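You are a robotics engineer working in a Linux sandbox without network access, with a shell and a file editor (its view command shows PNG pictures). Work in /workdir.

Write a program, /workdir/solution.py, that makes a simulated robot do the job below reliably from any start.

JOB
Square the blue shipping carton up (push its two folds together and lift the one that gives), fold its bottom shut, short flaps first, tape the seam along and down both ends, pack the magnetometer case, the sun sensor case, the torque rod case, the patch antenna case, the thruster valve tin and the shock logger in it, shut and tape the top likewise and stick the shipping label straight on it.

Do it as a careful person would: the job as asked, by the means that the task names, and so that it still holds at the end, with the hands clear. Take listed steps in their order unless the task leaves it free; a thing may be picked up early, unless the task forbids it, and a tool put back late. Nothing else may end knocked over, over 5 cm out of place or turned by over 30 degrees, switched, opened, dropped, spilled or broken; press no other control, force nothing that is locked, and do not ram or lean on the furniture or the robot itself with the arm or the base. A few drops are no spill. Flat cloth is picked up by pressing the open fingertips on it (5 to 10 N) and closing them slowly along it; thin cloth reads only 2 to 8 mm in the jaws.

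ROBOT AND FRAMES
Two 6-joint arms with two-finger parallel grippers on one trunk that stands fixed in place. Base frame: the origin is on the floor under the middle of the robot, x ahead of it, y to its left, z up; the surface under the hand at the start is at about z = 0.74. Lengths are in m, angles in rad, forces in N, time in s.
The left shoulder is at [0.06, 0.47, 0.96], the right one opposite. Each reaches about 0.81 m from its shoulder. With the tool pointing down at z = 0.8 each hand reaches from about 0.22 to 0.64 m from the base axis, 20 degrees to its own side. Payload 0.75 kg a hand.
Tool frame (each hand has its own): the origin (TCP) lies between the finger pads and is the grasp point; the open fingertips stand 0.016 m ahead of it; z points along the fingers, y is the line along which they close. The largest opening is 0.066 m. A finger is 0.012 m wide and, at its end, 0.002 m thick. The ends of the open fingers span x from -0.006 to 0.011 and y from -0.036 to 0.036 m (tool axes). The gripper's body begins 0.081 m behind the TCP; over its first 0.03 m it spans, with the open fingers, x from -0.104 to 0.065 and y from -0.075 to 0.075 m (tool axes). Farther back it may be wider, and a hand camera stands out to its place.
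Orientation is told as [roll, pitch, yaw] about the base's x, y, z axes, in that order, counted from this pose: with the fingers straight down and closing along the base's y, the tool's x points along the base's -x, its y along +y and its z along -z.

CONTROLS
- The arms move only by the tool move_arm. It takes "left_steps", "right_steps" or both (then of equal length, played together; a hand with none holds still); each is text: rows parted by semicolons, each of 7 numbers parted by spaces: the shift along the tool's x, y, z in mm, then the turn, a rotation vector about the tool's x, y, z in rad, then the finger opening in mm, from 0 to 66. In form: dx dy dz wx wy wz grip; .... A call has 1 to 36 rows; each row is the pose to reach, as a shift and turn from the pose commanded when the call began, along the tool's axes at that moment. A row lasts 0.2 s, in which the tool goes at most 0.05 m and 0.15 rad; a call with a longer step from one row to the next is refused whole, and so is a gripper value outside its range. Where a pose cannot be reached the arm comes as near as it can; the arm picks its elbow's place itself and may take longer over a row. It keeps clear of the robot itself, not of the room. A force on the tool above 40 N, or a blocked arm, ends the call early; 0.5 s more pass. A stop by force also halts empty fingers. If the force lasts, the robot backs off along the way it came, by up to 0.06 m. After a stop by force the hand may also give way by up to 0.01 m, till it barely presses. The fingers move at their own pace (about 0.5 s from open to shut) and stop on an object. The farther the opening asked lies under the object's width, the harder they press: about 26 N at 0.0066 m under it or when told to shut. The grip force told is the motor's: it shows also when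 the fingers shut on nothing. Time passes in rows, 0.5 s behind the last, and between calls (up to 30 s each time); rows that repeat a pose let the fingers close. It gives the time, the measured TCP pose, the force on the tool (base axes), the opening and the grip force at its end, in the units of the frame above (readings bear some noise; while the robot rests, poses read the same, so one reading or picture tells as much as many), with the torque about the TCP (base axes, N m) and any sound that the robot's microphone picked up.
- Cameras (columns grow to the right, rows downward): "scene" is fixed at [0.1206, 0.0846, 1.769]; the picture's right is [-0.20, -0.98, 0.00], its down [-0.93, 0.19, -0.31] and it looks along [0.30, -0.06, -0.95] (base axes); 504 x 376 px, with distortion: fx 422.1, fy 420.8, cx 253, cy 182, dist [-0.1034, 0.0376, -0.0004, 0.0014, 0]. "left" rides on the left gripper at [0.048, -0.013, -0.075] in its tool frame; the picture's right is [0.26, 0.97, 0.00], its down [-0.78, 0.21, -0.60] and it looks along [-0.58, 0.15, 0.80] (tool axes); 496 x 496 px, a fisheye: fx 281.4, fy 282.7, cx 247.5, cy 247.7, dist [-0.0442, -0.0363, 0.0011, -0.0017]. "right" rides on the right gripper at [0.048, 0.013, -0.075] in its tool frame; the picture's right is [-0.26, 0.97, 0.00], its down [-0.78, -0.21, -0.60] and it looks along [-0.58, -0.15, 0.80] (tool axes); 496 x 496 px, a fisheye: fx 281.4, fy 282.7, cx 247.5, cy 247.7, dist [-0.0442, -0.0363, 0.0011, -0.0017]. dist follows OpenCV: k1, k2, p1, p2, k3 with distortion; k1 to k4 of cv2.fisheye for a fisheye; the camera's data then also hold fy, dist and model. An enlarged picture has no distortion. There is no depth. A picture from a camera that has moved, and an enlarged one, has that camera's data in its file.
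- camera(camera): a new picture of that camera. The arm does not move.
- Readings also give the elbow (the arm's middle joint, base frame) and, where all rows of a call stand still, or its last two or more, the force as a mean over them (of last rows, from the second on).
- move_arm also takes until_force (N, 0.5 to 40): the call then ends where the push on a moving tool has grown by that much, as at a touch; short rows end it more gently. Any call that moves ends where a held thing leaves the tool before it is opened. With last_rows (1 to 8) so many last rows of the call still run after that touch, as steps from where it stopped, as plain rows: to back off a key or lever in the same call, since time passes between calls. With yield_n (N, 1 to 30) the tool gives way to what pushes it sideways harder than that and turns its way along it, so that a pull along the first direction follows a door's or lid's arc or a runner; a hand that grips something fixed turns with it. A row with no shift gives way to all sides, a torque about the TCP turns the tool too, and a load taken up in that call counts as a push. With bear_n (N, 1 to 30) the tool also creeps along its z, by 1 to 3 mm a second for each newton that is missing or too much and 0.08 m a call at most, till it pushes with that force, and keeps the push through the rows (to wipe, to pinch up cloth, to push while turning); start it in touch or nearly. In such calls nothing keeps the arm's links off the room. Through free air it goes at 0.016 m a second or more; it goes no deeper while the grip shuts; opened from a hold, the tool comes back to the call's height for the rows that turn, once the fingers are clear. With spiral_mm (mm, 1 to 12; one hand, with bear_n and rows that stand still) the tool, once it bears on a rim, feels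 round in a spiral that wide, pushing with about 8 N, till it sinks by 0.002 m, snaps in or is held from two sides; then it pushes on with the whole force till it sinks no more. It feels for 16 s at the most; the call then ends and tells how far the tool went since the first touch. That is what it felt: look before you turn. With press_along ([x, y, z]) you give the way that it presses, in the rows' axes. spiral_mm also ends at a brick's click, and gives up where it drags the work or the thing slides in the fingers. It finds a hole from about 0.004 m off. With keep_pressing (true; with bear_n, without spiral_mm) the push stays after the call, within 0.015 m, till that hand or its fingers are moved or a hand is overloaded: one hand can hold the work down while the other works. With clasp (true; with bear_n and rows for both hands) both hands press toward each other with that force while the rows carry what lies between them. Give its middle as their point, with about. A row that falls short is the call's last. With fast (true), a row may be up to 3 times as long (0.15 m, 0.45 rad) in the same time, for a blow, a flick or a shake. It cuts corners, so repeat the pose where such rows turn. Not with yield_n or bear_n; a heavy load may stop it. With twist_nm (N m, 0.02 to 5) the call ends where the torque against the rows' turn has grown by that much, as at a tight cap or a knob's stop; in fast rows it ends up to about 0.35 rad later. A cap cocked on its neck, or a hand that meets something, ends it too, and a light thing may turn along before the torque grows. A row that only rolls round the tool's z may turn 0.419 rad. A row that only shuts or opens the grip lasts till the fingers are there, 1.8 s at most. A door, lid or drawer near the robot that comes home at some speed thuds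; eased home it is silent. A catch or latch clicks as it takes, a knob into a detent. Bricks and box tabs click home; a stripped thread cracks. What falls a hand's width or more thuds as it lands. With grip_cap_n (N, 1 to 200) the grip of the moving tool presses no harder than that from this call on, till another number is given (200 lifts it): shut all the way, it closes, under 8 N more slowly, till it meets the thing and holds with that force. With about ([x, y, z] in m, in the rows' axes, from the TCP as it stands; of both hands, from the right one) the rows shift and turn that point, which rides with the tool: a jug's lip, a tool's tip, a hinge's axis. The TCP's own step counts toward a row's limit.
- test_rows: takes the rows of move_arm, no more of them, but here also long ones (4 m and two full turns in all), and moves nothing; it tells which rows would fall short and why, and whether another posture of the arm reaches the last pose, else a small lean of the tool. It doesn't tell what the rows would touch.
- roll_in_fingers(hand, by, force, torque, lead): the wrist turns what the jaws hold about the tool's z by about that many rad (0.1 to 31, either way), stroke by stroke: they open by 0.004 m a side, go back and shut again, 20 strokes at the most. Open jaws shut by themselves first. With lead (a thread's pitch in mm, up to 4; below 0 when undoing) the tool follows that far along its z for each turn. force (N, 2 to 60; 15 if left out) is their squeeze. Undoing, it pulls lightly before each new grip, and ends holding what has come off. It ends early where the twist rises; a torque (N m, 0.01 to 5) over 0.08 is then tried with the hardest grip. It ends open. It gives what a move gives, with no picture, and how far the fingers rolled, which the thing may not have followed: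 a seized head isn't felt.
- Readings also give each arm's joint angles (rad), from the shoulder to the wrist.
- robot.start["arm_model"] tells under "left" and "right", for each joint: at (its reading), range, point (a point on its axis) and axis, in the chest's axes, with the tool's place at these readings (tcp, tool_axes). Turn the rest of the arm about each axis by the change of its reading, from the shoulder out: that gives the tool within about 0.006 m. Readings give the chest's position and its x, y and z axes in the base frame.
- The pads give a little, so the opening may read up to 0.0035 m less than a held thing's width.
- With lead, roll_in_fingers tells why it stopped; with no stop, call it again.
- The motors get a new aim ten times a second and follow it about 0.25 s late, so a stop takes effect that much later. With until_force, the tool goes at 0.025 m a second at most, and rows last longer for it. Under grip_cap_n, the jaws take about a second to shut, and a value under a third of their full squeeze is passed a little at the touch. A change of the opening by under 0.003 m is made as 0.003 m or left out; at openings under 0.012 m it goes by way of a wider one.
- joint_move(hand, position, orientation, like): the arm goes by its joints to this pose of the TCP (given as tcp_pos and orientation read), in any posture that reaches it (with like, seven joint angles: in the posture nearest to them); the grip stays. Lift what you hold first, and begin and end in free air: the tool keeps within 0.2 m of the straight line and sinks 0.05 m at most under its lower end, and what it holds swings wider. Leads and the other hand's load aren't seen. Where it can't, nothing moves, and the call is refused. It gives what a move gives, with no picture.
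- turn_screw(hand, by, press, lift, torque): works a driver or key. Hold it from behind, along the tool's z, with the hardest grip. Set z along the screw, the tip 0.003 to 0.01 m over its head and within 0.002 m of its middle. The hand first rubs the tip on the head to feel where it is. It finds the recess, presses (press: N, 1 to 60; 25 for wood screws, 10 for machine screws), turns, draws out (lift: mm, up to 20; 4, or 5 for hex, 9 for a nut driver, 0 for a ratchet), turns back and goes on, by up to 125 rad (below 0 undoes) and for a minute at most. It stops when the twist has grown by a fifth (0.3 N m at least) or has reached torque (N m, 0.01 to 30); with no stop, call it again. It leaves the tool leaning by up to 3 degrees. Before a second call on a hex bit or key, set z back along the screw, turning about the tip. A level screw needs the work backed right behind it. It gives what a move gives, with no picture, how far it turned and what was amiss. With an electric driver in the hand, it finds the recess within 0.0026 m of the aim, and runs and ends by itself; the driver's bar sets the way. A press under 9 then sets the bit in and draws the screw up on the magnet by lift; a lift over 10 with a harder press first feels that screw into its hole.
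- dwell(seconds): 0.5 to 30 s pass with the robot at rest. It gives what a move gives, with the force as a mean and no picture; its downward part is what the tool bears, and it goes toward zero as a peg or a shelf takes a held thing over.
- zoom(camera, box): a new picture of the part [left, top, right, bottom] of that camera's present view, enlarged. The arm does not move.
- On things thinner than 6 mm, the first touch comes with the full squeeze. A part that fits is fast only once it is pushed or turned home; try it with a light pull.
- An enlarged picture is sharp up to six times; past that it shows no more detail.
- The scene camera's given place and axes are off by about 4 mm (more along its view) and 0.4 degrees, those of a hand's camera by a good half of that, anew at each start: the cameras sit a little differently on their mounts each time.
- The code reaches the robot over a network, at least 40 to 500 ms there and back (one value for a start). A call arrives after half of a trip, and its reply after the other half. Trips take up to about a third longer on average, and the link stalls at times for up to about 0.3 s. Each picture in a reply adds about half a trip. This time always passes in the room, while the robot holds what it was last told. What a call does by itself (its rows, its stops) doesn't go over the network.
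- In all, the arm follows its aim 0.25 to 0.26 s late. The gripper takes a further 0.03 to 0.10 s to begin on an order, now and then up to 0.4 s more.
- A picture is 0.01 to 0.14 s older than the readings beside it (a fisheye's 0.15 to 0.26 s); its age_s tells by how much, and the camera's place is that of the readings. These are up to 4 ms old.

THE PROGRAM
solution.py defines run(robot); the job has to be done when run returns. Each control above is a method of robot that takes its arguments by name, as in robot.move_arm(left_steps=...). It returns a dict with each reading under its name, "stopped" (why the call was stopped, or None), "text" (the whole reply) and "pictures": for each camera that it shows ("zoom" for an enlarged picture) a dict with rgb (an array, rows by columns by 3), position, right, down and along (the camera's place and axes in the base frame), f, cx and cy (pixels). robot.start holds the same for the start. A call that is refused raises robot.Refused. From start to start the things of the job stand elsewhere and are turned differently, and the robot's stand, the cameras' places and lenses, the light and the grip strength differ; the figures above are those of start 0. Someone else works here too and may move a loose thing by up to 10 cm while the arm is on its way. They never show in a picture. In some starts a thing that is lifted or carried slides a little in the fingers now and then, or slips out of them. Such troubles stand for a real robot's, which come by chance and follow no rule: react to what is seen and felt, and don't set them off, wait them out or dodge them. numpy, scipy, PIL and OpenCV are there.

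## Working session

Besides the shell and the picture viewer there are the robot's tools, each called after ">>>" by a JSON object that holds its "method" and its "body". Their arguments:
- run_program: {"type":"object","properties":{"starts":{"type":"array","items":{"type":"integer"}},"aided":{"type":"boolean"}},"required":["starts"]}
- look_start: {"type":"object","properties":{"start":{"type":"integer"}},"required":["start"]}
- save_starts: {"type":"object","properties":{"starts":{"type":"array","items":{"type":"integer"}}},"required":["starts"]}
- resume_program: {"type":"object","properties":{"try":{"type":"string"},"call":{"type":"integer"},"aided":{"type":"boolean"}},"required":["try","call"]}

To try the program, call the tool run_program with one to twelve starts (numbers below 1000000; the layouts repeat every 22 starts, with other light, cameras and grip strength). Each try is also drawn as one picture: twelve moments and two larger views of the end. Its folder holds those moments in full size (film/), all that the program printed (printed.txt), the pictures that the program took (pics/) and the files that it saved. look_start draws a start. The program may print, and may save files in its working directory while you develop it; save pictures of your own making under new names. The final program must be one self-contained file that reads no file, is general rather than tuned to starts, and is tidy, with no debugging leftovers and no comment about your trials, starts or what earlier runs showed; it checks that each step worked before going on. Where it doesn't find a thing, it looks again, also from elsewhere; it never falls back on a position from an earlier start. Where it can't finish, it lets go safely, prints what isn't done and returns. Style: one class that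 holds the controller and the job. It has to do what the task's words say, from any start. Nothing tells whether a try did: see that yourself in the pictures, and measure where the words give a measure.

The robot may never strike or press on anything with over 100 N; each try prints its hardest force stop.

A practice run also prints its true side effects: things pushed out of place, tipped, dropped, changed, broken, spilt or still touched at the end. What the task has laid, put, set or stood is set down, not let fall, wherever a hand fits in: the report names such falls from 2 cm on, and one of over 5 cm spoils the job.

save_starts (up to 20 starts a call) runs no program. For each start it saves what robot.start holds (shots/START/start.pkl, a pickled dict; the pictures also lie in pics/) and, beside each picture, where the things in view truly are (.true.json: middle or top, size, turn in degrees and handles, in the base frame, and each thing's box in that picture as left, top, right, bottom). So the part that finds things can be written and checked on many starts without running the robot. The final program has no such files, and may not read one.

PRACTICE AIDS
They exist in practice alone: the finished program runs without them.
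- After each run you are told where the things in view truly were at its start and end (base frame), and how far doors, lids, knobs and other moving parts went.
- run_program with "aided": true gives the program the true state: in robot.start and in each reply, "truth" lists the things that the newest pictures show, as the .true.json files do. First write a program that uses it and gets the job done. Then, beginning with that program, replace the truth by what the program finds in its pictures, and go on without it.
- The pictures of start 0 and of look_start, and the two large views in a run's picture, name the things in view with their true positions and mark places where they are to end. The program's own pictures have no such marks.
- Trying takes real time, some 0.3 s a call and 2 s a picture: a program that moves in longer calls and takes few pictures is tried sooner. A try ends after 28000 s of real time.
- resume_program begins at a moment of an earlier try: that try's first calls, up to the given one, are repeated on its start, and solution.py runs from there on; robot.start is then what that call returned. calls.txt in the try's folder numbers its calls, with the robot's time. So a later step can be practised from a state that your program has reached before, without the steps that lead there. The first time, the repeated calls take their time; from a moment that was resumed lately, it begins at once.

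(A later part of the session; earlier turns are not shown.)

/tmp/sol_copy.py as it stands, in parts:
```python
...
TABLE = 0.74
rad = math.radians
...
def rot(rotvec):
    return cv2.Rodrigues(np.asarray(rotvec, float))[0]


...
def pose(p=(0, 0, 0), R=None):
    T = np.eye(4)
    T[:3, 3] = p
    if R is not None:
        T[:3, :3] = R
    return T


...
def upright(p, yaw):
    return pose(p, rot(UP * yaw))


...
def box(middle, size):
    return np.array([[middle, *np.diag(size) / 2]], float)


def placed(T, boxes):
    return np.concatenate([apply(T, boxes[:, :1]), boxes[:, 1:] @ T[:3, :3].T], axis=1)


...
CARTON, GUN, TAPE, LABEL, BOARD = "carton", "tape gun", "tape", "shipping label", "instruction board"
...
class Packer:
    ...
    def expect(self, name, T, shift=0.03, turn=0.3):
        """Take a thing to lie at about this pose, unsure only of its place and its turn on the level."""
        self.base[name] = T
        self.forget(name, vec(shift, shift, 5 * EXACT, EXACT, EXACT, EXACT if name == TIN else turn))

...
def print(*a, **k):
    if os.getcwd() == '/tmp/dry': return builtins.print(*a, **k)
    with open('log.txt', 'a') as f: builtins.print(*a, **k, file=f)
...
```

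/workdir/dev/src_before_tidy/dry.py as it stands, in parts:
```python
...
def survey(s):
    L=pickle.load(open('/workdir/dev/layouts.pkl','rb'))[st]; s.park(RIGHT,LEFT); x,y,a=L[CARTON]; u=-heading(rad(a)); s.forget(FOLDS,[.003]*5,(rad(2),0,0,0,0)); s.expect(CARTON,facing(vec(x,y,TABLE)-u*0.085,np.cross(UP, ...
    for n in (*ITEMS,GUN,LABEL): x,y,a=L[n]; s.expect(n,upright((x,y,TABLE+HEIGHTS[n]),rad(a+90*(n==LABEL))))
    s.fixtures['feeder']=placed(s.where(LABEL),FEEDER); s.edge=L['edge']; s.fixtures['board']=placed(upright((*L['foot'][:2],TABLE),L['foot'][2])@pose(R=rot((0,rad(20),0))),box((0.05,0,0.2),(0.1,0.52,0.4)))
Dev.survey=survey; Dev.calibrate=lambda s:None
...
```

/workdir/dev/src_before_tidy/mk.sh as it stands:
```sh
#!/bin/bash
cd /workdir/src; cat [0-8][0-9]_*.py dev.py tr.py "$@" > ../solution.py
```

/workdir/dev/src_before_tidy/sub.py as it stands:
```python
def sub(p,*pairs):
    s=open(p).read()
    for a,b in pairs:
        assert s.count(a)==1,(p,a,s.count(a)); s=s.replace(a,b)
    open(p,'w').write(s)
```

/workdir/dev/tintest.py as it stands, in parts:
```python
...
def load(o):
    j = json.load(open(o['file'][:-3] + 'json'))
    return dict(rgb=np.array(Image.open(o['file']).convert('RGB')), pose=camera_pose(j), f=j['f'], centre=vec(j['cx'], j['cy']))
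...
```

```bash
cd /workdir/src; cat 65_tape.py; cat dry_more.py dryall.sh y.py yr.py drop.py dropdry.py dropdry2.py
```

```text
    # ------------------------------------------------------------ taping

    def see_held(self, name, hand, spread):
        """Measure how a thing sits in a hand, from which it may be off by a spread in the hand's axes."""
        T, before = self.at(hand), (self.state.copy(), self.doubt.copy())
        self.expect(name, T @ inverse(self.holds[name]))
        R, lever = T[:3, :3], self.where(name)[:3, 3] - backed(T, TIP)[:3, 3]
        effect = np.block([[R, np.cross(R.T, lever).T], [np.zeros((3, 3)), R]]) * spread
        self.doubt[PART[name], PART[name]] = effect @ effect.T
        self.held[hand] = []
        seen = self.see(name, hand, 0.012) or self.see(name, hand, 0.04)
        self.hold(hand, name, inverse(self.where(name)) @ self.at(hand))
        self.state, self.doubt = before
        return seen

    def slant(self):
        """By how many degrees the gun dips in a hand that points straight down."""
        return math.degrees(math.atan2(self.holds[GUN][0, 2], -self.holds[GUN][2, 2]))

    def on_nose(self, G, degrees):
        """The hand's pose with the gun in it tipped onto its nose, which draws back so as to take up no more room."""
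        G = G @ pose((-0.057 * math.sin(rad(degrees)), 0, 0))
        return turned(G, G[:3, 1] * rad(degrees), apply(G, NOSE)) @ self.holds[GUN]

    def tipping(self, G):
        """The hand's poses while the gun, loose between the pads, turns from lying flat to how it is held."""
        def poses(first):
            last = min(self.slant(), STEEP)
            return [backed(self.on_nose(G, degrees), TIP) for degrees in np.linspace(first, last, 7)]

        return [backed(pose(pads[:3, 3], hand[:3, :3]), -TIP) for pads, hand in zip(poses(0), poses(self.slant()))]

    def raising(self, G):
        """The hand's poses from there on until the gun hangs over its place: steeply, or it would slip round."""
        poses = [self.on_nose(G, degrees) for degrees in np.minimum(self.slant() + np.linspace(0, 16, 4), STEEP)]
        return poses + [shifted(poses[-1], UP * 0.03 - G[:3, 0] * 0.01)]

    def gun_spot(self, G):
        """The gun's pose, turned a little if the wrist's stop is in the way there, and joint angles over its handle."""
        def path(G):
            T = self.tipping(G)[0]
            return {RIGHT: [backed(T, 0.09), T, self.raising(G)[-1]]}

        choices = [turned(G, UP * rad(turn), (G @ GUN_GRASP)[:3, 3]) for turn in (0, 4, -4, 8, -8, 12, -12, 16, -16)]
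        G, q = self.easiest("reach the tape gun", choices, path, GUN, "table", opening=0.04, most=0.4, laden=False)
        return G, q[RIGHT]

    def swing(self, goal):
        """Take the hand to a pose, turning the hanging gun round in free air near the right shoulder."""
        start = self.aim(RIGHT)
        first, last = [azimuth(T[:3, 1]) + SQUARE for T in (start, goal)]

        def path(choice):
            place, pitch, way = choice
            hands = [upright(place, yaw) @ pitched(pitch) @ pose(R=GUN_HOLD[:3, :3])
                     for yaw in first + np.linspace(0, way * (way * (last - first) % (2 * math.pi)), 7)]
            near, far = [shifted(blend(end, T, 0.3), UP * 0.5 * (place[2] - end[2, 3]))
                         for end, T in ((start, hands[0]), (goal, hands[-1]))]
            return [near, *hands, far, goal]

        places = (0.38, -0.47, 1.01), (0.33, -0.5, 1.01), (0.4, -0.56, 1.01), (0.36, -0.45, 1.1)
        gap, best = self.room(RIGHT), (0, None)
        for choice in itertools.product(places, (72, 62), (1, -1)):
            ease = rehearse(RIGHT, [start, *path(choice)], gap, self.posture(RIGHT), best[0])[0]
            best = (ease * 1.05, choice) if ease > best[0] else best
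        if best[0]:
            self.move({RIGHT: path(best[1])}, 0.1)
        else:
            self.travel(RIGHT, goal, near=self.posture(RIGHT), speed=0.1)

    def topple_gun(self):
        """Tip the gun, which a fall has left standing on its roll, over with the fingertips pressed on its top."""
        G = self.where(GUN)
        back, top = unit(G[:3, 2] * (1, 1, 0)), apply(G, ROLL) + UP * 0.053

        def path(choice):
            turn, tilt, sign = choice
            out = rot(UP * rad(turn)) @ unit((top - SHOULDER[RIGHT]) * (1, 1, 0))
            stations = (-0.012, 0.06), (-0.012, 0.012), (-0.012, 0), (-0.072, -0.012), (-0.06, 0.06)
            return {RIGHT: [pointing(top + back * by + UP * up, out, tilt, x=out * sign) for by, up in stations]}

        choices = [(turn, tilt, sign) for tilt in (0, 20, 40) for turn in (0, 40, -40) for sign in (-1, 1)]
        choice, q = self.easiest("lay the tape gun flat", choices, path, GUN, opening=0, most=0.6)
        self.travel(RIGHT, q[RIGHT], 0)
        _, above, first, last, away = path(choice)[RIGHT]
        self.move({RIGHT: [above, *[self.pressing(RIGHT, H, -UP * 4) for H in (first, last)], away]}, 0.03)
        self.expect(GUN, shifted(G, -back * 0.07))
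        self.fallen.add(GUN)
        self.park(RIGHT)
        self.check_place(GUN)
        if abs(self.where(GUN)[2, 2]) < 0.5:
            raise Failed("the tape gun doesn't lie flat")

    def grasp_handle(self, T, hold):
        """Shut the right hand on the gun's handle at a pose; hold is how the gun is going to sit in it."""
        self.move({RIGHT: T}, 0.06)
        self.set_grip({RIGHT: 0})
        if abs(self.gap(RIGHT) - 0.022) > 0.004:
            raise Failed("the tape gun's handle isn't between the fingers")
        self.hold(RIGHT, GUN, hold)

    def bear_gun(self):
        """Make up for the gun's weight from now on."""
        self.load[RIGHT] = 0.3, apply(inverse(self.holds[GUN]), (0.02, -0.005, -0.005))

    def fetch_gun(self):
        """Lay the gun in its place, right side up: hung by the end of its handle, it can be laid to either side."""
        def path(choice):
            G, (sign, tilt, roll) = self.where(GUN), choice
            end, nose = apply(G, HANDLE_END), unit(G[:3, 0] * (1, 1, 0))
            out = (end - SHOULDER[RIGHT]) * (1, 1, 0)
            top = end + UP * 0.27 + unit(out) * (np.clip(np.linalg.norm(out), 0.27, 0.42) - np.linalg.norm(out))
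            low, half, high = [backed(pointing(p, nose, tilt * share, y=G[:3, 1] * sign) @ rolled(roll * share), -TIP)
                               for p, share in ((end, 1), (end + UP * 0.13 + nose * 0.04, 0.5), (top, 0))]
            return {RIGHT: [backed(low, 0.09), low, half, high]}

        def plan():
            choices = [(sign, tilt, roll) for roll in (0, 15, -15) for sign in (1, -1)
                       for tilt in (0, 20, -15, 40, -30)]
            chosen[:] = self.easiest("take the tape gun up", choices, path, GUN, "table", opening=0.044, most=0.5)
            return {RIGHT: (chosen[1][RIGHT], 0.044)}

        if abs(self.where(GUN)[2, 2]) < 0.5:
            self.topple_gun()
        chosen = []
        self.approach(GUN, plan)
        _, low, *up = path(chosen[0])[RIGHT]
        self.grasp_handle(low, backed(pointing(HANDLE_END, vec(1, 0, 0), DANGLING, y=(0, chosen[0][0], 0)), -TIP))
        self.move({RIGHT: up}, 0.05)
        self.bear_gun()
        self.put_gun_back()

    def take_gun(self):
        """Take the gun by its handle and tip it onto its nose, so that it hangs from the hand at a slant."""
        self.check_place(GUN)
        if self.gun_place is not None and self.has_moved(GUN, self.gun_place, 0.12) or self.where(GUN)[2, 2] < 0.5:
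            self.fetch_gun()
        self.holds[GUN] = GUN_HOLD
        self.approach(GUN, lambda: {RIGHT: (self.gun_spot(self.where(GUN))[1], 0.04)})
        self.gun_place = self.where(GUN) if self.gun_place is None else self.gun_place
        G = self.gun_spot(self.where(GUN))[0]
        self.grasp_handle(self.tipping(G)[0], GUN_HOLD)
        self.set_grip({RIGHT: 0}, grip_cap_n=10)
        self.move({RIGHT: self.tipping(G)}, 0.05, rest=2)
        self.set_grip({RIGHT: 0}, grip_cap_n=200)
        self.move({RIGHT: self.raising(G)[:-1]}, 0.05)
        self.bear_gun()
        self.move({RIGHT: self.raising(G)[-1]}, 0.05)
        self.see_gun()
        self.swing(self.stroke(self.where(CARTON))[0])

    def see_gun(self):
        """Measure how the gun sits in the hand, in which it may have slid or turned."""
        return self.see_held(GUN, RIGHT, vec(0.005, 0.001, 0.005, 0.03, 0.1, 0.03))

    def lift_gun(self):
        """Take the gun from wherever it is at the carton to where the stroke begins."""
        T = self.where(CARTON)
        along, across, height = apply(inverse(T) @ self.at(RIGHT) @ inverse(self.holds[GUN]), ROLLER)
        if abs(across) < 0.05:
            self.roll((along, max(height - TOP, 0.04), along * 200), (-0.165, 0.045, -10), speed=0.06)

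    def return_gun(self):
        """See to it that the gun lies where it was first taken from, also after a fall."""
        def astray():
            return GUN in self.fallen or np.greater(apart(self.gun_place, self.where(GUN)), (0.04, rad(25))).any()

        if self.holding[RIGHT]:
            self.put_gun_back()
        if astray():
            self.check_place(GUN)
            self.fetch_gun()
        if astray():
            raise Failed("the tape gun isn't in its place")

    def put_gun_back(self):
        """Set the held gun on its nose at its place, let it turn in the fingers till it lies flat, and let go."""
        G = self.gun_spot(self.gun_place)[0]
        self.swing(self.raising(G)[-1])
        self.see_gun()
        self.move({RIGHT: self.raising(G)[-2::-1]}, 0.04)
        if self.slant() < STEEP:
            self.set_grip({RIGHT: 0}, grip_cap_n=10)
        self.load[RIGHT] = NO_LOAD
        self.move({RIGHT: self.tipping(G)[::-1]}, 0.05, rest=2)
        self.let_go(RIGHT, 0.04)
        self.move({RIGHT: backed(self.aim(RIGHT), 0.09)})
        self.expect(GUN, G)
        self.holds[GUN] = GUN_HOLD
        self.park(RIGHT)
        self.check_place(GUN)

    def rolling(self, T, *points):
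        """The hand's poses for the gun's roller to be at points (along the seam, over the top, lean of the gun)."""
        guns = [facing((along, 0, TOP + height), (0, 1, 0), x=(-math.sin(rad(lean)), 0, -math.cos(rad(lean))))
                for along, height, lean in points]
        return [T @ gun @ pose(-ROLLER) @ self.holds[GUN] for gun in guns]

    def stroke(self, T):
        """The outline of the whole taping stroke, for planning."""
        return self.rolling(T, (-0.165, 0.03, -15), (-0.152, -0.045, -48), (-0.135, 0.012, -48), (-0.11, 0.03, -5),
                            (0, 0.012, 5), (0.126, 0.012, 28), (0.155, 0, 68), (0.135, -0.055, 68), (0.16, 0.07, 40))

    def seam_search(self, T):
        """The choices, their paths and the opening with which the left hand may hold the carton beside its seam."""
        return ([(along, turn) for turn in (10, 30, 50) for along in (0, 0.04)],
                lambda choice: {LEFT: [shifted(self.straddle(T), UP * 0.04), self.beside_seam(T, choice)]}, 0.04)

    def ease_of_taping(self, T, most=0.9):
        """How easy it is to fold the long flaps, take the gun and tape, with the carton at a pose."""
        at_gun = placed(inverse(self.where(GUN) @ GUN_GRASP) @ T, self.hull())
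        most = min(most, clearance(np.vstack([finger_balls(0.04), PALM]), at_gun) / 0.035)
        return self.ease_of(([0], lambda _: {RIGHT: self.stroke(T)}, 0.02), self.long_flap_search(LEFT, T),
                            self.seam_search(T), self.long_flap_search(RIGHT, T), most=most)

    def roll(self, *points, speed=0.025):
        """Lead the gun's roller through points. Tells whether tape was heard to come off the roll."""
        def reachable(along, height, lean):
            leans = lean * np.linspace(1, 0.6, 11)
            poses = self.rolling(self.where(CARTON), *[(along, height, less) for less in leans])
            return next((T for T in poses if spare_reach(RIGHT, T) > 0.012), poses[-1])

        self.heard.clear()
        if not self.move({RIGHT: [reachable(*point) for point in points]}, speed, rest=1):
            raise Failed("the tape gun was stopped")
        return "rip" in self.heard

    def press_roller(self, point, inward):
        """Step the roller from a point in the air into the card, until it trails its aim or pries the fingers open.

        Gives the point that is then aimed at.
        """
        def trails(aim):
            self.roll(aim)
            G = inverse(self.where(CARTON)) @ self.at(RIGHT) @ inverse(self.holds[GUN])
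            return vec((aim[:2] - (apply(G, ROLLER) - UP * TOP)[::2]) @ inward[:2], self.gap(RIGHT))

        self.roll(point, speed=0.04)
        self.see_gun()
        free = trails(point + inward * 0.006)
        for depth in np.arange(0.02, 0.052, 0.003):
            if (trails(point + inward * depth) - free > (0.009, 0.0004)).any():
                return point + inward * depth
        raise Failed("the tape gun doesn't meet the carton")

    def tape_stretch(self, point, inward, firmer, onward):
        """Set the roller on and roll it onward, again and harder if no tape is heard. Gives the aim at the end."""
        for aim in self.press_roller(point, inward) + np.outer(firmer + vec(0, 0.003, 0.006, 0.009), inward):
            if self.roll(aim, aim + onward, speed=0.02):
                return aim + onward
        raise Failed("the tape doesn't stick")

    def tape_wall(self, side, first, last, leans):
        """Tape an end wall from one height to another. The squarer the gun stands, the less it pries the fingers."""
        def path(lean):
            return {RIGHT: self.rolling(self.where(CARTON), (side * 0.155, first, lean), (side * 0.135, -0.058, lean))}

        try:
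            lean = self.easiest("", leans, path, CARTON, least=0.39, most=0.4)[0]
        except Failed:
            lean = leans[-1]
        return self.tape_stretch(vec(side * 0.155, first, lean), vec(-side, 0, 0), 0.004, vec(0, last - first, 0))

    def hold_beside_seam(self):
        """Take the left hand off the seam, and hold the carton down with it beside that."""
        T = self.where(CARTON)
        choice, q = self.easiest("hold the carton", *self.seam_search(T)[:2], CARTON, opening=0.04)
        H = self.beside_seam(T, choice)
        if self.at(LEFT)[2, 3] > H[2, 3] + 0.04:
            self.travel(LEFT, q[LEFT])
        self.move({LEFT: [shifted(self.straddle(T), UP * 0.04), (shifted(H, UP * 0.04), 0.04)]}, 0.1)
        self.move({LEFT: self.pressing(LEFT, H, -UP * 11)}, 0.04)

    def roll_off_top(self, height):
        """Roll along the rest of the seam and round its left end."""
        self.roll((0.06, height, 12), (0.126, height + 0.002, 28), (0.138, height + 0.016, 35), (0.157, 0.028, 50))

    def tear_off(self):
        """Draw the gun away, which parts the tape, and clear the top. Tells whether all of the seam is seen taped."""
        self.roll((0.16, 0.07, 40), speed=0.06)
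        self.move({LEFT: shifted(self.at(LEFT), UP * 0.06 - self.where(CARTON)[:3, 1] * 0.04)})
        self.park(LEFT)
        self.roll((0.05, 0.05, 20), (-0.165, 0.045, -10), speed=0.08)
        self.see_carton([90] * 4, (48, 90, 48, 90))
        seam = apply(self.where(CARTON), [(u, 0, TOP) for u in np.linspace(-0.11, 0.11, 12)])
        return (self.looks_like(TAPE, seam) > 0.5).all()

    def lay_tape(self):
        """Roll the tape up the right end wall, along the seam and down the left end wall."""
        landing, down = vec(-0.108, 0.034, -5), vec(0, -1, 0)
        along = self.tape_wall(-1, -0.042, 0.002, (-60, -56, -52, -48))[0]
        self.roll((along, 0.004, -45), (along, 0.03, -35), (-0.108, 0.034, -12))
        height = self.tape_stretch(landing, down, 0.006, vec(0.078, 0, 5))[1]
        self.hold_beside_seam()
        self.roll_off_top(height)
        along, height, _ = self.tape_wall(1, -0.005, -0.048, (82, 78, 74, 70, 66))
        self.roll((along, height, 60), (0.155, height, 50))
        for firmer in (0.007, 0.01, None):
            if self.tear_off():
                return
            if firmer:
                self.hold_beside_seam()
                aim = self.press_roller(landing, down) + down * firmer
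                self.roll(aim)
                self.roll_off_top(aim[1])
        raise Failed("the tape has a gap")
import textwrap
_SRC=open(os.environ.get('SOL','/workdir/solution.py')).read()
def patch(name,*pairs):
    i=_SRC.index('    def '+name+'('); m=re.search(r'\n(    def |    # ---|\S)',_SRC[i+8:]); src=textwrap.dedent(_SRC[i:i+8+m.start()])
    for a,b in pairs:
        assert a in src,(name,a); src=src.replace(a,b)
    exec(src,globals()); setattr(Packer,name,globals()[name])
patch('lift_fold',(' and span() > LENGTH + WIDTH - 0.015',''),(' and 0.005 < before - span() < 0.024',''))
_roll=Packer.roll
Packer.roll=lambda s,*a,**k:_roll(s,*a,**k) or True
patch('press_roller',('(trails(point + inward * depth) - free > (0.009, 0.0004)).any()','trails(point + inward * depth) is not None and depth > 0.03'))
Packer.looks_like=lambda s,n,p,*a,**k:np.full(len(p),float(n==TAPE))
patch('pick',('abs(self.gap(hand) - width) > 0.006','False'))
Packer.gap=lambda s,h:max(s.reading[h+'_finger_gap'],{GUN:0.0216,LABEL:0,None:0}.get(s.holding[h],min(ITEMS.get(s.holding[h],(0,0))[:2])))
patch('grasp_handle',('abs(self.gap(RIGHT) - 0.022) > 0.004','False'))

Packer.upper_side=Dev.upper_side=lambda s,T: round(T[2,2])
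#!/bin/bash
# dryall.sh [starts]: last lines of dry runs
for s in ${@:-0 1 2 3 4 5 6 7 8 9 10 11 12 13 14 15 16 17 18 19}; do echo $s; done | OMP_NUM_THREADS=1 OPENBLAS_NUM_THREADS=1 xargs -P2 -I{} sh -c '/workdir/src/dry.py {} > /tmp/dry/out{}.txt 2>&1'
for s in ${@:-0 1 2 3 4 5 6 7 8 9 10 11 12 13 14 15 16 17 18 19}; do echo "$s: $(grep '^==' /tmp/dry/out$s.txt | tail -1) $(grep -h 'Mishap\|Failed\|Error\|JUMP\|^NOTE' /tmp/dry/out$s.txt | head -${N:-3} | tr '\n' ' ') $(tail -1 /tmp/dry/out$s.txt | cut -c1-16)"; done
def run(robot, first=0, load=None, last=99):
    def go(s):
        for i, (words, *step) in list(enumerate(s.steps()))[first:last + 1]:
            print('==', i, words); ok = s.attempt(*step); s.told(); s.checkpoint('s%d' % i)
            if not ok:
                print('NOT DONE', words); builtins.print('NOT DONE', words)
                if step[0] != s.return_gun: break
            if i in (4, 6, 7, 15): T = s.where(CARTON); print('NOTE %.2f,%.2f,%d' % (*T[:2, 3], round(math.degrees(azimuth(T[:3, 0])))), '')
            if i == 13: s.park(*HANDS)
            if i in (6, 13, 15, 17): s.shot('p%02d' % i, SCENE, s.where(CARTON)[:3, 3] + UP * 0.04, 0.17)
        s.attempt(s.clear_hands)
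    stages(robot, go, load=load)

_run = run
def run(robot):
    for f in sorted(glob.glob('/workdir/runs/*/s[0-9]*.pkl'))[::-1]:
        d = pickle.load(open(f, 'rb'))
        if 'last' in d and np.allclose(d['last'][1:], np.r_[robot.start['left_tcp_pos'], robot.start['right_tcp_pos']], atol=0.002) and -1 < robot.start['time'] - d['last'][0] < 12:
            k = int(re.search(r's(\d+).pkl', f).group(1)); return _run(robot, k + 1, 's%d' % k, k + MORE)
    builtins.print('no checkpoint')
def run(robot):
    def go(s):
        s.survey(); s.calibrate(); s.gunlog = 1; s.told('first')
        s.lower_flaps = SQUARE; s.expect_carton(s.spots([(0, -0.1, 145)])[0], [90] * 5)
        k = int(abs(robot.start['left_tcp_pos'][0]) * 1e4); swing, move = s.swing, s.move; st = {}
        def dropping(paths, *a, **kw):
            s.move = move; p = paths[RIGHT][:st['at']]
            if p: move({RIGHT: p}, *a, **kw)
            s.set_grip({RIGHT: 0.034}); s.set_grip({RIGHT: 0})
        def sw(goal):
            if st['n'] == st['which']: s.move = dropping
            st['n'] += 1; swing(goal)
        s.swing = sw; cl = s.clear_hands
        def clear():
            cl(); s.shot('g%03d' % s.n, SCENE, (0.42, -0.42, 0.76), 0.25); s.told('cleared')
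        s.clear_hands = clear
        for r in range(3):
            k = k * 7 + 3; st.update(n=0, which=k % 2, at=2 + (k // 2) % 6); print('PLAN', st)
            a, b = s.attempt(s.take_gun), s.attempt(s.return_gun); print('RESULT', a, b); s.attempt(s.clear_hands)
            if not b: break
    stages(robot, go)
def run(robot):
    def go(s):
        s.survey(); s.lower_flaps = SQUARE; s.expect_carton(s.spots([(0, -0.1, 145)])[0], [90] * 5)
        s.gun_place = s.where(GUN); rng = np.random.default_rng(int(os.environ.get('SEED', 0))); n = 0
        while n < 12:
            k = rng.integers(4); W = ways_to_lie(GUN)[k]; G = upright((rng.uniform(0.3, 0.6), rng.uniform(-0.7, -0.3), 0), rng.uniform(-3.14, 3.14)) @ W
            if clearance(balls_round(placed(G, SHAPES[GUN])), s.surroundings(GUN, 'table')) < 0.003: continue
            n += 1; s.expect(GUN, G); cp = s.check_place
            def check(name, surely=False):
                if name in s.fallen:
                    s.fallen.discard(name); T = s.where(name); s.expect(name, upright((*T[:2, 3], 0.769), azimuth(T[:3, 0])))
            s.check_place = check
            try: s.fetch_gun(); r = 'ok'
            except Failed as e: r = 'FAILED ' + str(e); s.holding[RIGHT] = None; s.held[RIGHT] = []; s.expect(GUN, s.gun_place); s.joints[RIGHT] = PARK[RIGHT].copy(); s.call('dwell', seconds=1); s.hold_still(RIGHT)
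            print('CASE', k, G[:2, 3], round(math.degrees(azimuth(G[:3, 0]))), r)
    stages(robot, go)
def run(robot):
    def go(s):
        s.survey(); s.lower_flaps = SQUARE; s.expect_carton(s.spots([(0, -0.1, 145)])[0], [90] * 5)
        s.gun_place = s.where(GUN); k, x, y, a = eval(os.environ['CASE'])
        s.expect(GUN, upright((x, y, 0), rad(a)) @ ways_to_lie(GUN)[k]); s.fetch_gun()
    stages(robot, go)
```

```bash
cd /workdir/src; python3 - <<'E'
import pickle
F=pickle.load(open('/tmp/feet.pkl','rb')); L=pickle.load(open('/workdir/dev/layouts.pkl','rb'))
print(type(F),type(L)); 
for k in (F if isinstance(F,dict) else range(len(F))): print(k,F[k], L[k]['foot'] if k in L else None)
print(L[0])
E
ls /workdir/shots; cat 70_pack.py
```

```text
<class 'dict'> <class 'dict'>
0 (np.float64(0.6579795827259932), np.float64(0.012233810560121731), 0.09197388996128239) (np.float64(0.6580000000000001), np.float64(0.03200000000000047), 0.08726646259971647)
1 (np.float64(0.6636251801506962), np.float64(-0.08440050926183906), -0.028664135135516917) (np.float64(0.6520000000000001), np.float64(-0.07799999999999963), -0.03490658503988659)
2 (np.float64(0.6551436918954325), np.float64(-0.019435293407817647), 0.010222056589111803) (np.float64(0.6540000000000001), np.float64(-0.019999999999999574), 0.0)
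3 (np.float64(0.7555746698303908), np.float64(-0.05315067528550265), -0.0028824770279618963) (0.71, 0, 0)
4 (np.float64(0.7068050180809144), np.float64(0.050428306330268034), 0.05941896207035454) (0.71, 0, 0)
5 (np.float64(0.7254134035502918), np.float64(0.035586862000646376), 0.019686806747712563) (0.71, 0, 0)
6 (np.float64(0.6885362943798137), np.float64(0.08284822012908465), 0.008540365901236819) (np.float64(0.6900000000000002), np.float64(0.0680000000000005), 0.0)
7 (np.float64(0.7111525049326571), np.float64(0.015568577500750986), 0.04831799517437914) (0.71, 0, 0)
8 (np.float64(0.6255099458333584), np.float64(0.0075319024491416154), 0.008138378566821928) (np.float64(0.7100000000000002), np.float64(0.01600000000000046), 0.0)
10 (np.float64(0.728801289063717), np.float64(-0.08064871291816572), 0.0010797589971117238) (0.71, 0, 0)
11 (np.float64(0.7151971016515631), np.float64(0.018533430497733462), -0.004947252293351888) (0.71, 0, 0)
12 (np.float64(0.7153450540136899), np.float64(0.0014883333629679594), 0.008126544495696305) (np.float64(0.7180000000000002), np.float64(0.010000000000000453), 0.0)
13 (np.float64(0.7197605210286486), np.float64(-0.1930870534778475), -0.009297572988055749) (0.714, -0.192, 0)
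14 (np.float64(0.7134337006170772), np.float64(-0.004337072123197823), -0.012727269320265834) (0.71, 0, 0)
15 (np.float64(0.7134888494365428), np.float64(0.017317492121061033), -0.04872155558288123) (np.float64(0.7160000000000002), np.float64(0.024000000000000465), -0.05235987755982989)
16 (np.float64(0.7003564975981661), np.float64(-0.1468319364590916), 0.10971441570685996) (np.float64(0.7160000000000002), np.float64(-0.11599999999999966), 0.10471975511965978)
17 (np.float64(0.6866849425304323), np.float64(-0.013305558645234401), -0.02144344071045449) (0.684, -0.078, -0.035)
18 (np.float64(0.6957107450742449), np.float64(-0.09202846466295209), 0.09740946628668133) (np.float64(0.7740000000000002), np.float64(-0.033999999999999586), 0.10471975511965978)
19 (np.float64(0.7110479746969675), np.float64(-0.003548047842997541), -0.001683579067413588) (0.71, 0, 0)
9 (np.float64(0.7198103616141731), np.float64(-0.10853524159560204), 0.0019009064041790311) (0.71, -0.07, 0)
{'carton': (0.391, -0.018, -96.0), 'magnetometer case': (0.532, 0.235, -41.0), 'sun sensor case': (0.585, 0.082, 87.0), 'torque rod case': (0.401, 0.359, -23.0), 'patch antenna case': (0.442, 0.157, 100.0), 'thruster valve tin': (0.304, 0.316, 8.0), 'shock logger': (0.334, 0.212, 44.0), 'shipping label': (0.658, -0.363, -92.0), 'tape gun': (np.float64(0.42008293151287857), np.float64(-0.41155807843688685), 26.0), 'edge': np.float64(0.20200000000000007), 'foot': (np.float64(0.6580000000000001), np.float64(0.03200000000000047), 0.08726646259971647)}
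0
1
10
11
12
13
14
15
16
17
18
19
2
3
4
5
6
7
8
9

    # ------------------------------------------------------------ packing

    def item_grasps(self, name, pitches):
        """Ways (hand pose in the thing's frame, width, pitch) to take a thing from the table by two of its sides."""
        T = self.where(name)
        edges = [edge for edge in self.boxes(name)[:, 1:].reshape(-1, 3)
                 if abs(edge[2]) < 0.002 and 0.009 < math.hypot(*edge) < 0.029]
        for roll, pitch, edge, sign in itertools.product((0, 12, -12), pitches, edges, (1, -1)):
            tip = (*T[:2, 3], TABLE + 0.006 + 0.00011 * abs(pitch) + 0.0005 * abs(roll))
            H = facing(tip, -UP, y=edge * sign) @ rolled(roll) @ pitched(pitch)
            yield inverse(T) @ H, 2 * math.hypot(*edge), pitch

    def best_grasp(self, name, then=lambda hand, grasp: 1):
        """The easiest (ease, hand, grasp, joint angles over it); then(hand, grasp) tells how easy it is to go on."""
        T, best = self.where(name), (0,)

        def path(grasp):
            H = T @ grasp[0]
            return {hand: [backed(H, 0.085), H, shifted(backed(H, 0.03), UP * 0.03)]}

        hands = sorted(HANDS, key=lambda hand: math.dist(SHOULDER[hand], T[:3, 3]))
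        for hand, pitch in itertools.product(hands, PITCHES):
            grasps = list(self.item_grasps(name, [pitch]))
            try:
                grasp, q = self.easiest("take the " + name, grasps, path, name, "table", least=1.2 * best[0], most=0.7,
                                        opening=grasps[0][1] + 0.018)
            except Failed:
                continue
            ease = min(self.ease, then(hand, grasp))
            if ease > 1.2 * best[0]:
                best = ease, hand, grasp, q[hand]
        return best

    def glide(self, hand, path, speed, slack=0.008):
        """Lead a hand along a path. Tells whether nothing holds it back at the end."""
        return self.move({hand: path}, speed, rest=1) and np.linalg.norm(self.lag(hand)) < slack

    def pick(self, name, *then):
        """Take a thing up from the table. Gives the hand that holds it, and the grasp."""
        chosen = []

        def plan():
            ease, *chosen[:] = self.best_grasp(name, *then)
            if not ease:
                raise Failed(f"there is no room to take the {name}")
            self.park(OTHER[chosen[0]])
            return {chosen[0]: (chosen[2], chosen[1][1] + 0.018)}

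        self.approach(name, plan)
        hand, (hold, width, _), _ = chosen
        H = self.where(name) @ hold
        if not (self.glide(hand, [backed(H, 0.035), backed(H, 0.012)], 0.07) and self.glide(hand, H, 0.03)):
            raise Failed(f"the fingers don't get round the {name}")
        self.set_grip({hand: 0})
        if abs(self.gap(hand) - width) > 0.006:
            raise Failed(f"the {name} isn't between the fingers")
        self.hold(hand, name, hold)
        self.move({hand: [shifted(H, UP * 0.012), shifted(backed(H, 0.03), UP * 0.03)]}, 0.05)
        return chosen[:2]

    def put(self, hand, name, path, q):
        """Take what a hand holds down a path, set it on what it meets in the last stretch, and go back the same way.

        Gives the thing's pose, once the hand's camera has shown that it, and not bare card, is there.
        """
        self.travel(hand, q)
        if not self.glide(hand, path[1:-1], 0.07, 0.012):
            raise Failed(f"something is in the way of the {name}")
        for t in (0.35, 0.7, 1):
            if not self.glide(hand, blend(path[-2], path[-1], t), 0.03):
                break
        T = self.at(hand) @ inverse(self.holds[name])
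        self.let_go(hand, self.gap(hand) + 0.013)
        self.move({hand: path[-2]}, 0.07)
        top = apply(T, circle(UP * ITEMS[name][2] / 2, 0.009))
        bare = self.looks_like(CARTON, top, hand, 0.05).mean() > 0.7
        self.move({hand: path[-3::-1]}, 0.07)
        if bare:
            self.expect(name, T)
            self.fallen.add(name)
            raise Failed(f"the {name} isn't where it was set down")
        return T

    def draw_nearer(self, name):
        """Draw a thing toward a shoulder, with the fingertips pressed on its top, if there is room for that."""
        T, boxes, others = self.where(name), self.boxes(name), self.surroundings(name, "table")
        top, balls = vec(*T[:2, 3], corners(boxes)[..., 2].max()), balls_round(boxes)

        def shift(hand, turn):
            return rot(UP * rad(turn)) @ unit((SHOULDER[hand] - top) * (1, 1, 0)) * 0.09

        def path(choice):
            hand, turn, tilt, swivel = choice
            by = shift(hand, turn)
            H = pointing(top - unit(by) * min(ITEMS[name][:2]) / 4, -unit(shift(hand, swivel)), tilt, x=-UP)
            return {hand: [shifted(backed(H, 0.04), UP * 0.04), shifted(H, UP * 0.008), H, shifted(H, by),
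                           shifted(H, by + UP * 0.05)]}

        choices = [(hand, turn, tilt, swivel) for turn in (0, 25, -25, 50, -50) for hand in HANDS
                   if min(clearance(balls + (*shift(hand, turn) * t, 0), others) for t in (0.3, 0.6, 1)) > 0.003
                   for tilt in (30, 40, 50) for swivel in (0, 25, -25)]
        try:
            choice, q = self.easiest("", choices, path, name, opening=0.016, least=0.2, most=0.6)
        except Failed:
            return
        hand = choice[0]
        _, over, first, last, away = path(choice)[hand]
        self.park(OTHER[hand])
        self.travel(hand, q[hand], 0.016)
        self.move({hand: over}, 0.06)
        self.move({hand: [self.pressing(hand, H, -UP * 6) for H in (first, last)] + [away]}, 0.03)
        self.expect(name, shifted(T, shift(*choice[:2])))
        self.park(hand)
        self.check_place(name)

    def set_aside(self, name, ease):
        """Move a thing to where it is out of the way and easy to reach, if ease() is low and that can be done."""
        if name in self.fallen:
            self.check_place(name)
        for _ in range(2):
            if ease() < 0.3 and self.best_grasp(name)[0] < 0.3:
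                self.draw_nearer(name)
        if ease() < 0.3 and self.best_grasp(name)[0]:
            self.put_aside(self.pick(name)[0])

    def put_aside(self, hand):
        """Set what a hand holds down on a free place that is easy to reach."""
        name = self.holding[hand]
        T, hold = self.taken_from[name], self.holds[name]
        taken = np.vstack([self.surroundings("table", "platform"), self.work_space()])

        def path(choice):
            place, turn = choice
            H = turned(T @ hold, UP * turn, T[:3, 3])
            H = shifted(H, place - T[:3, 3] - UP * 0.001)
            return {hand: [shifted(backed(H, 0.03), UP * 0.04), shifted(H, UP * 0.02), H]}

        places = [p for p in level_grid((self.edge + 0.07, -0.6), (0.6, 0.6), 0.025, T[2, 3]).reshape(-1, 3)
                  if 0.3 < math.dist(p[:2], SHOULDER[hand][:2]) < 0.53]
        places.sort(key=lambda p: math.dist(p, T[:3, 3]) - 8 * min(clearance(vec(*p, 0)[None], taken), 0.085))
        lying = azimuth((T @ hold)[:3, 0])
        choices = [(p, azimuth(SHOULDER[hand] - p) - lying + rad(turn)) for p in places[:12] for turn in (0, 60, -60)]
        choice, q = self.easiest("set down the " + name, choices, path, "table", most=0.6)
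        self.expect(name, resting_on(self.put(hand, name, path(choice)[hand], q[hand]), T))
        self.park(hand)
        self.check_place(name)

    def work_space(self, longer=0.07, wider=0.11, ahead=0.02):
        """Where the carton is going to stand, with a margin."""
        x, y = self.spots(ACROSS)[0][:2, 3]
        return box((x + ahead, y, TABLE), (WIDTH + wider, LENGTH + longer, 0.4))

    def make_room(self):
        """Clear the carton's place, and bring in what would be hard to reach once it stands there."""
        def ease():
            carton, self.fixtures[CARTON] = self.base.pop(CARTON), self.work_space(0.04, 0.04, 0)
            ease = self.best_grasp(name)[0]
            self.base[CARTON] = carton
            del self.fixtures[CARTON]
            return ease * (clearance(balls_round(self.boxes(name)), self.work_space()) > 0)

        self.look_round()
        for name in ITEMS:
            if not self.attempt(self.set_aside, name, ease):
                self.clear_hands()

    def slot_search(self, hand, name, grasp, T):
        """Ways for a held thing into its slot.

        The gripper's rail is nearly as wide as the carton. So the hand leans to the slot, and keeps each end of the
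        rail away from its flap while that end passes the rim.
        """
        (x, y), (hold, width, own) = SLOTS[name], grasp
        ends = carton_boxes(SQUARE, np.zeros(4), SQUARE)[[3, 4, 9, 10]]
        body = np.vstack([finger_balls(width + 0.013), PALM])

        def path(choice):
            sign, pitch, lean = choice
            roll = math.degrees(math.asin(y / (0.112 * math.cos(rad(pitch)))))
            R = rolled(roll) @ facing((0, 0, 0), -UP, y=(0, sign, 0)) @ pitched(pitch)
            thing = corners(placed(R @ inverse(hold), SHAPES[name])).reshape(-1, 3)
            low = shifted(R, vec(x, y, FLOOR - thing[:, 2].min()) - thing.mean(0) * (1, 1, 0))
            to_rim = HINGE[0] + FLAP - np.sort(apply(low, RAIL)[:, 2].reshape(2, 2, 2).min(axis=(0, 2)))
            first, second = [shifted(low, (0, aside * np.sign(y), up))
                             for aside, up in zip((0.005, -0.008), to_rim + (-0.005, 0.008))]
            high = turned(first, (0, rad(lean) * (1 if hand == LEFT else -1), 0), first[:3, 3])
            high = shifted(high, (-0.3 * x, 0, 0.215 - to_rim[0]))
            return [high, blend(high, first, 0.5), first, second, shifted(low, UP * 0.04), low]

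        def margin(choice):
            return min(clearance(np.c_[apply(H, body[:, :3]), body[:, 3]], ends) for H in path(choice))

        pitches = [own + more for more in (0, 6, -6, 12, -12, 18, -18, 24, -24)
                   if -37 < own + more < 31 and ITEMS[name][0] * abs(more) < 1.5]
        choices = ((sign, pitch, lean) for least, most in ((0.011, 1), (0.004, 0.011)) for pitch in pitches
                   for lean in (0, 15, 30) for sign in (1, -1) if least < margin((sign, pitch, lean)) <= most)
        return choices, lambda choice: {hand: [T @ H for H in path(choice)]}, width

    def ease_of_packing(self, T, most=0.9):
        """How easy it is to put in the things that are left, with the carton at a pose."""
        for name in filter(self.base.__contains__, ITEMS):
            hand = min(HANDS, key=lambda hand: math.dist(SHOULDER[hand], self.where(name)[:3, 3]))
            most = max(self.ease_of(self.slot_search(hand, name, next(self.item_grasps(name, [pitch])), T), most=most)
                       for pitch in (12, -24))
        return most

    def fell_in(self, name):
        """Tells whether a thing that slipped out of the hand went into the carton."""
        def over_carton(margin):
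            place = apply(inverse(self.where(CARTON)), self.where(name)[:3, 3])
            return (np.abs(place[:2]) < vec(LENGTH, WIDTH) / 2 + margin).all()

        likely = over_carton(0.05)
        try:
            self.check_place(name)
        except Failed:
            if likely:
                return True
            raise
        return over_carton(0)

    def pack(self, name):
        """Set a thing down in its slot, after moving it or the carton if either is hard to reach."""
        def ease(hand, grasp):
            return self.ease_of(self.slot_search(hand, name, grasp, self.where(CARTON)), most=0.7)

        if name in self.fallen and self.fell_in(name):
            del self.base[name]
            return
        self.check_place(name)
        if self.best_grasp(name, ease)[0] < 0.3:
            self.see_carton()
            if self.ease_of_packing(self.where(CARTON)) < 0.3:
                self.park(*HANDS)
                self.slide_open(ACROSS, self.ease_of_packing)
            self.set_aside(name, lambda: self.best_grasp(name, ease)[0])
        hand, grasp = self.pick(name, ease)
        self.see_carton()
        choices, path, _ = self.slot_search(hand, name, grasp, self.where(CARTON))
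        choice, q = self.easiest("pack the " + name, choices, path, CARTON, most=0.7, laden=False)
        self.put(hand, name, path(choice)[hand], q[hand])
```

```bash
cd /workdir/src; python3 - <<'E'
import pickle
F=pickle.load(open('/tmp/feet.pkl','rb')); L=pickle.load(open('/workdir/dev/layouts.pkl','rb'))
for k in F: L[k]['foot']=tuple(map(float,F[k]))
pickle.dump(L,open('/workdir/dev/layouts.pkl','wb'))
from sub import sub
sub('dry.py',("s.fixtures['board']=placed(upright((*L['foot'][:2],TABLE),L['foot'][2])@pose(R=rot((0,rad(20),0))),box((0.05,0,0.2),(0.1,0.52,0.4)))","s.expect(BOARD,upright((*L['foot'][:2],TABLE+0.002),L['foot'][2]))"))
E
./mk.sh y.py; cp ../solution.py /tmp/sol_copy.py; time SOL=/tmp/sol_copy.py N=6 ./dryall.sh
```

```text
0: == 17 see that the label is straight NOTE 0.35,0.00,90  NOTE 0.35,-0.16,135  NOTE 0.35,0.00,90  NOTE 0.35,-0.10,145   dry end 0 1221.7
1: == 17 see that the label is straight NOTE 0.35,0.00,90  NOTE 0.35,-0.16,135  NOTE 0.35,0.04,90  NOTE 0.35,-0.10,145   dry end 1 1250.3
2: == 17 see that the label is straight NOTE 0.35,0.00,90  NOTE 0.32,-0.10,145  NOTE 0.35,0.00,90  NOTE 0.35,-0.10,145   dry end 2 1183.4
3: == 17 see that the label is straight NOTE 0.39,0.00,90  NOTE 0.39,-0.16,135  NOTE 0.39,0.04,105  NOTE 0.39,-0.13,135   dry end 3 1246.6
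4: == 17 see that the label is straight NOTE 0.35,0.00,90  NOTE 0.32,-0.10,145  NOTE 0.38,0.04,90  NOTE 0.35,-0.10,145   dry end 4 1217.2
5: == 17 see that the label is straight NOTE 0.35,0.00,90  NOTE 0.35,-0.16,135  NOTE 0.35,0.04,90  NOTE 0.35,-0.10,145   dry end 5 1183.2
6: == 17 see that the label is straight NOTE 0.35,0.00,90  NOTE 0.35,-0.16,135  NOTE 0.35,0.00,90  NOTE 0.35,-0.10,145   dry end 6 1191.8
7: == 17 see that the label is straight NOTE 0.35,0.00,90  NOTE 0.32,-0.10,145  NOTE 0.42,0.04,90  NOTE 0.35,-0.10,145   dry end 7 1247.1
8: == 17 see that the label is straight NOTE 0.35,0.00,90  NOTE 0.35,-0.16,135  NOTE 0.35,0.00,90  NOTE 0.35,-0.10,145   dry end 8 1252.1
9: == 17 see that the label is straight NOTE 0.35,-0.04,90  NOTE 0.35,-0.16,135  NOTE 0.38,0.04,90  NOTE 0.35,-0.10,145   dry end 9 1256.0
10: == 17 see that the label is straight NOTE 0.35,0.00,90  NOTE 0.35,-0.16,135  NOTE 0.35,0.00,90  NOTE 0.35,-0.10,145   dry end 10 1294.
11: == 17 see that the label is straight NOTE 0.35,0.00,90  NOTE 0.32,-0.10,145  NOTE 0.42,0.04,90  NOTE 0.35,-0.10,145   dry end 11 1221.
12: == 17 see that the label is straight NOTE 0.35,0.00,90  NOTE 0.32,-0.10,145  NOTE 0.35,0.04,90  NOTE 0.35,-0.10,145   dry end 12 1219.
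13: == 17 see that the label is straight NOTE 0.35,0.00,90  NOTE 0.35,-0.16,135  NOTE 0.35,0.00,90  NOTE 0.35,-0.10,145   dry end 13 1299.
14: == 17 see that the label is straight NOTE 0.35,0.00,90  NOTE 0.35,-0.07,145  NOTE 0.35,0.00,90  NOTE 0.35,-0.07,145   dry end 14 1232.
15: == 17 see that the label is straight NOTE 0.35,0.00,90  NOTE 0.32,-0.10,145  NOTE 0.35,0.00,90  NOTE 0.35,-0.10,145   dry end 15 1193.
16: == 17 see that the label is straight NOTE 0.35,0.00,90  NOTE 0.35,-0.16,135  NOTE 0.35,0.04,90  NOTE 0.35,-0.10,145   dry end 16 1283.
17: == 17 see that the label is straight NOTE 0.35,0.00,90  NOTE 0.35,-0.16,135  NOTE 0.35,0.04,90  NOTE 0.35,-0.10,145   dry end 17 1224.
18: == 17 see that the label is straight NOTE 0.35,0.00,90  NOTE 0.35,-0.16,135  NOTE 0.35,0.00,90  NOTE 0.35,-0.10,145   dry end 18 1225.
19: == 17 see that the label is straight NOTE 0.35,0.00,90  NOTE 0.32,-0.10,145  NOTE 0.35,0.00,90  NOTE 0.35,-0.10,145   dry end 19 1191.
real	6m3.045s
user	11m40.306s
sys	0m4.993s
```

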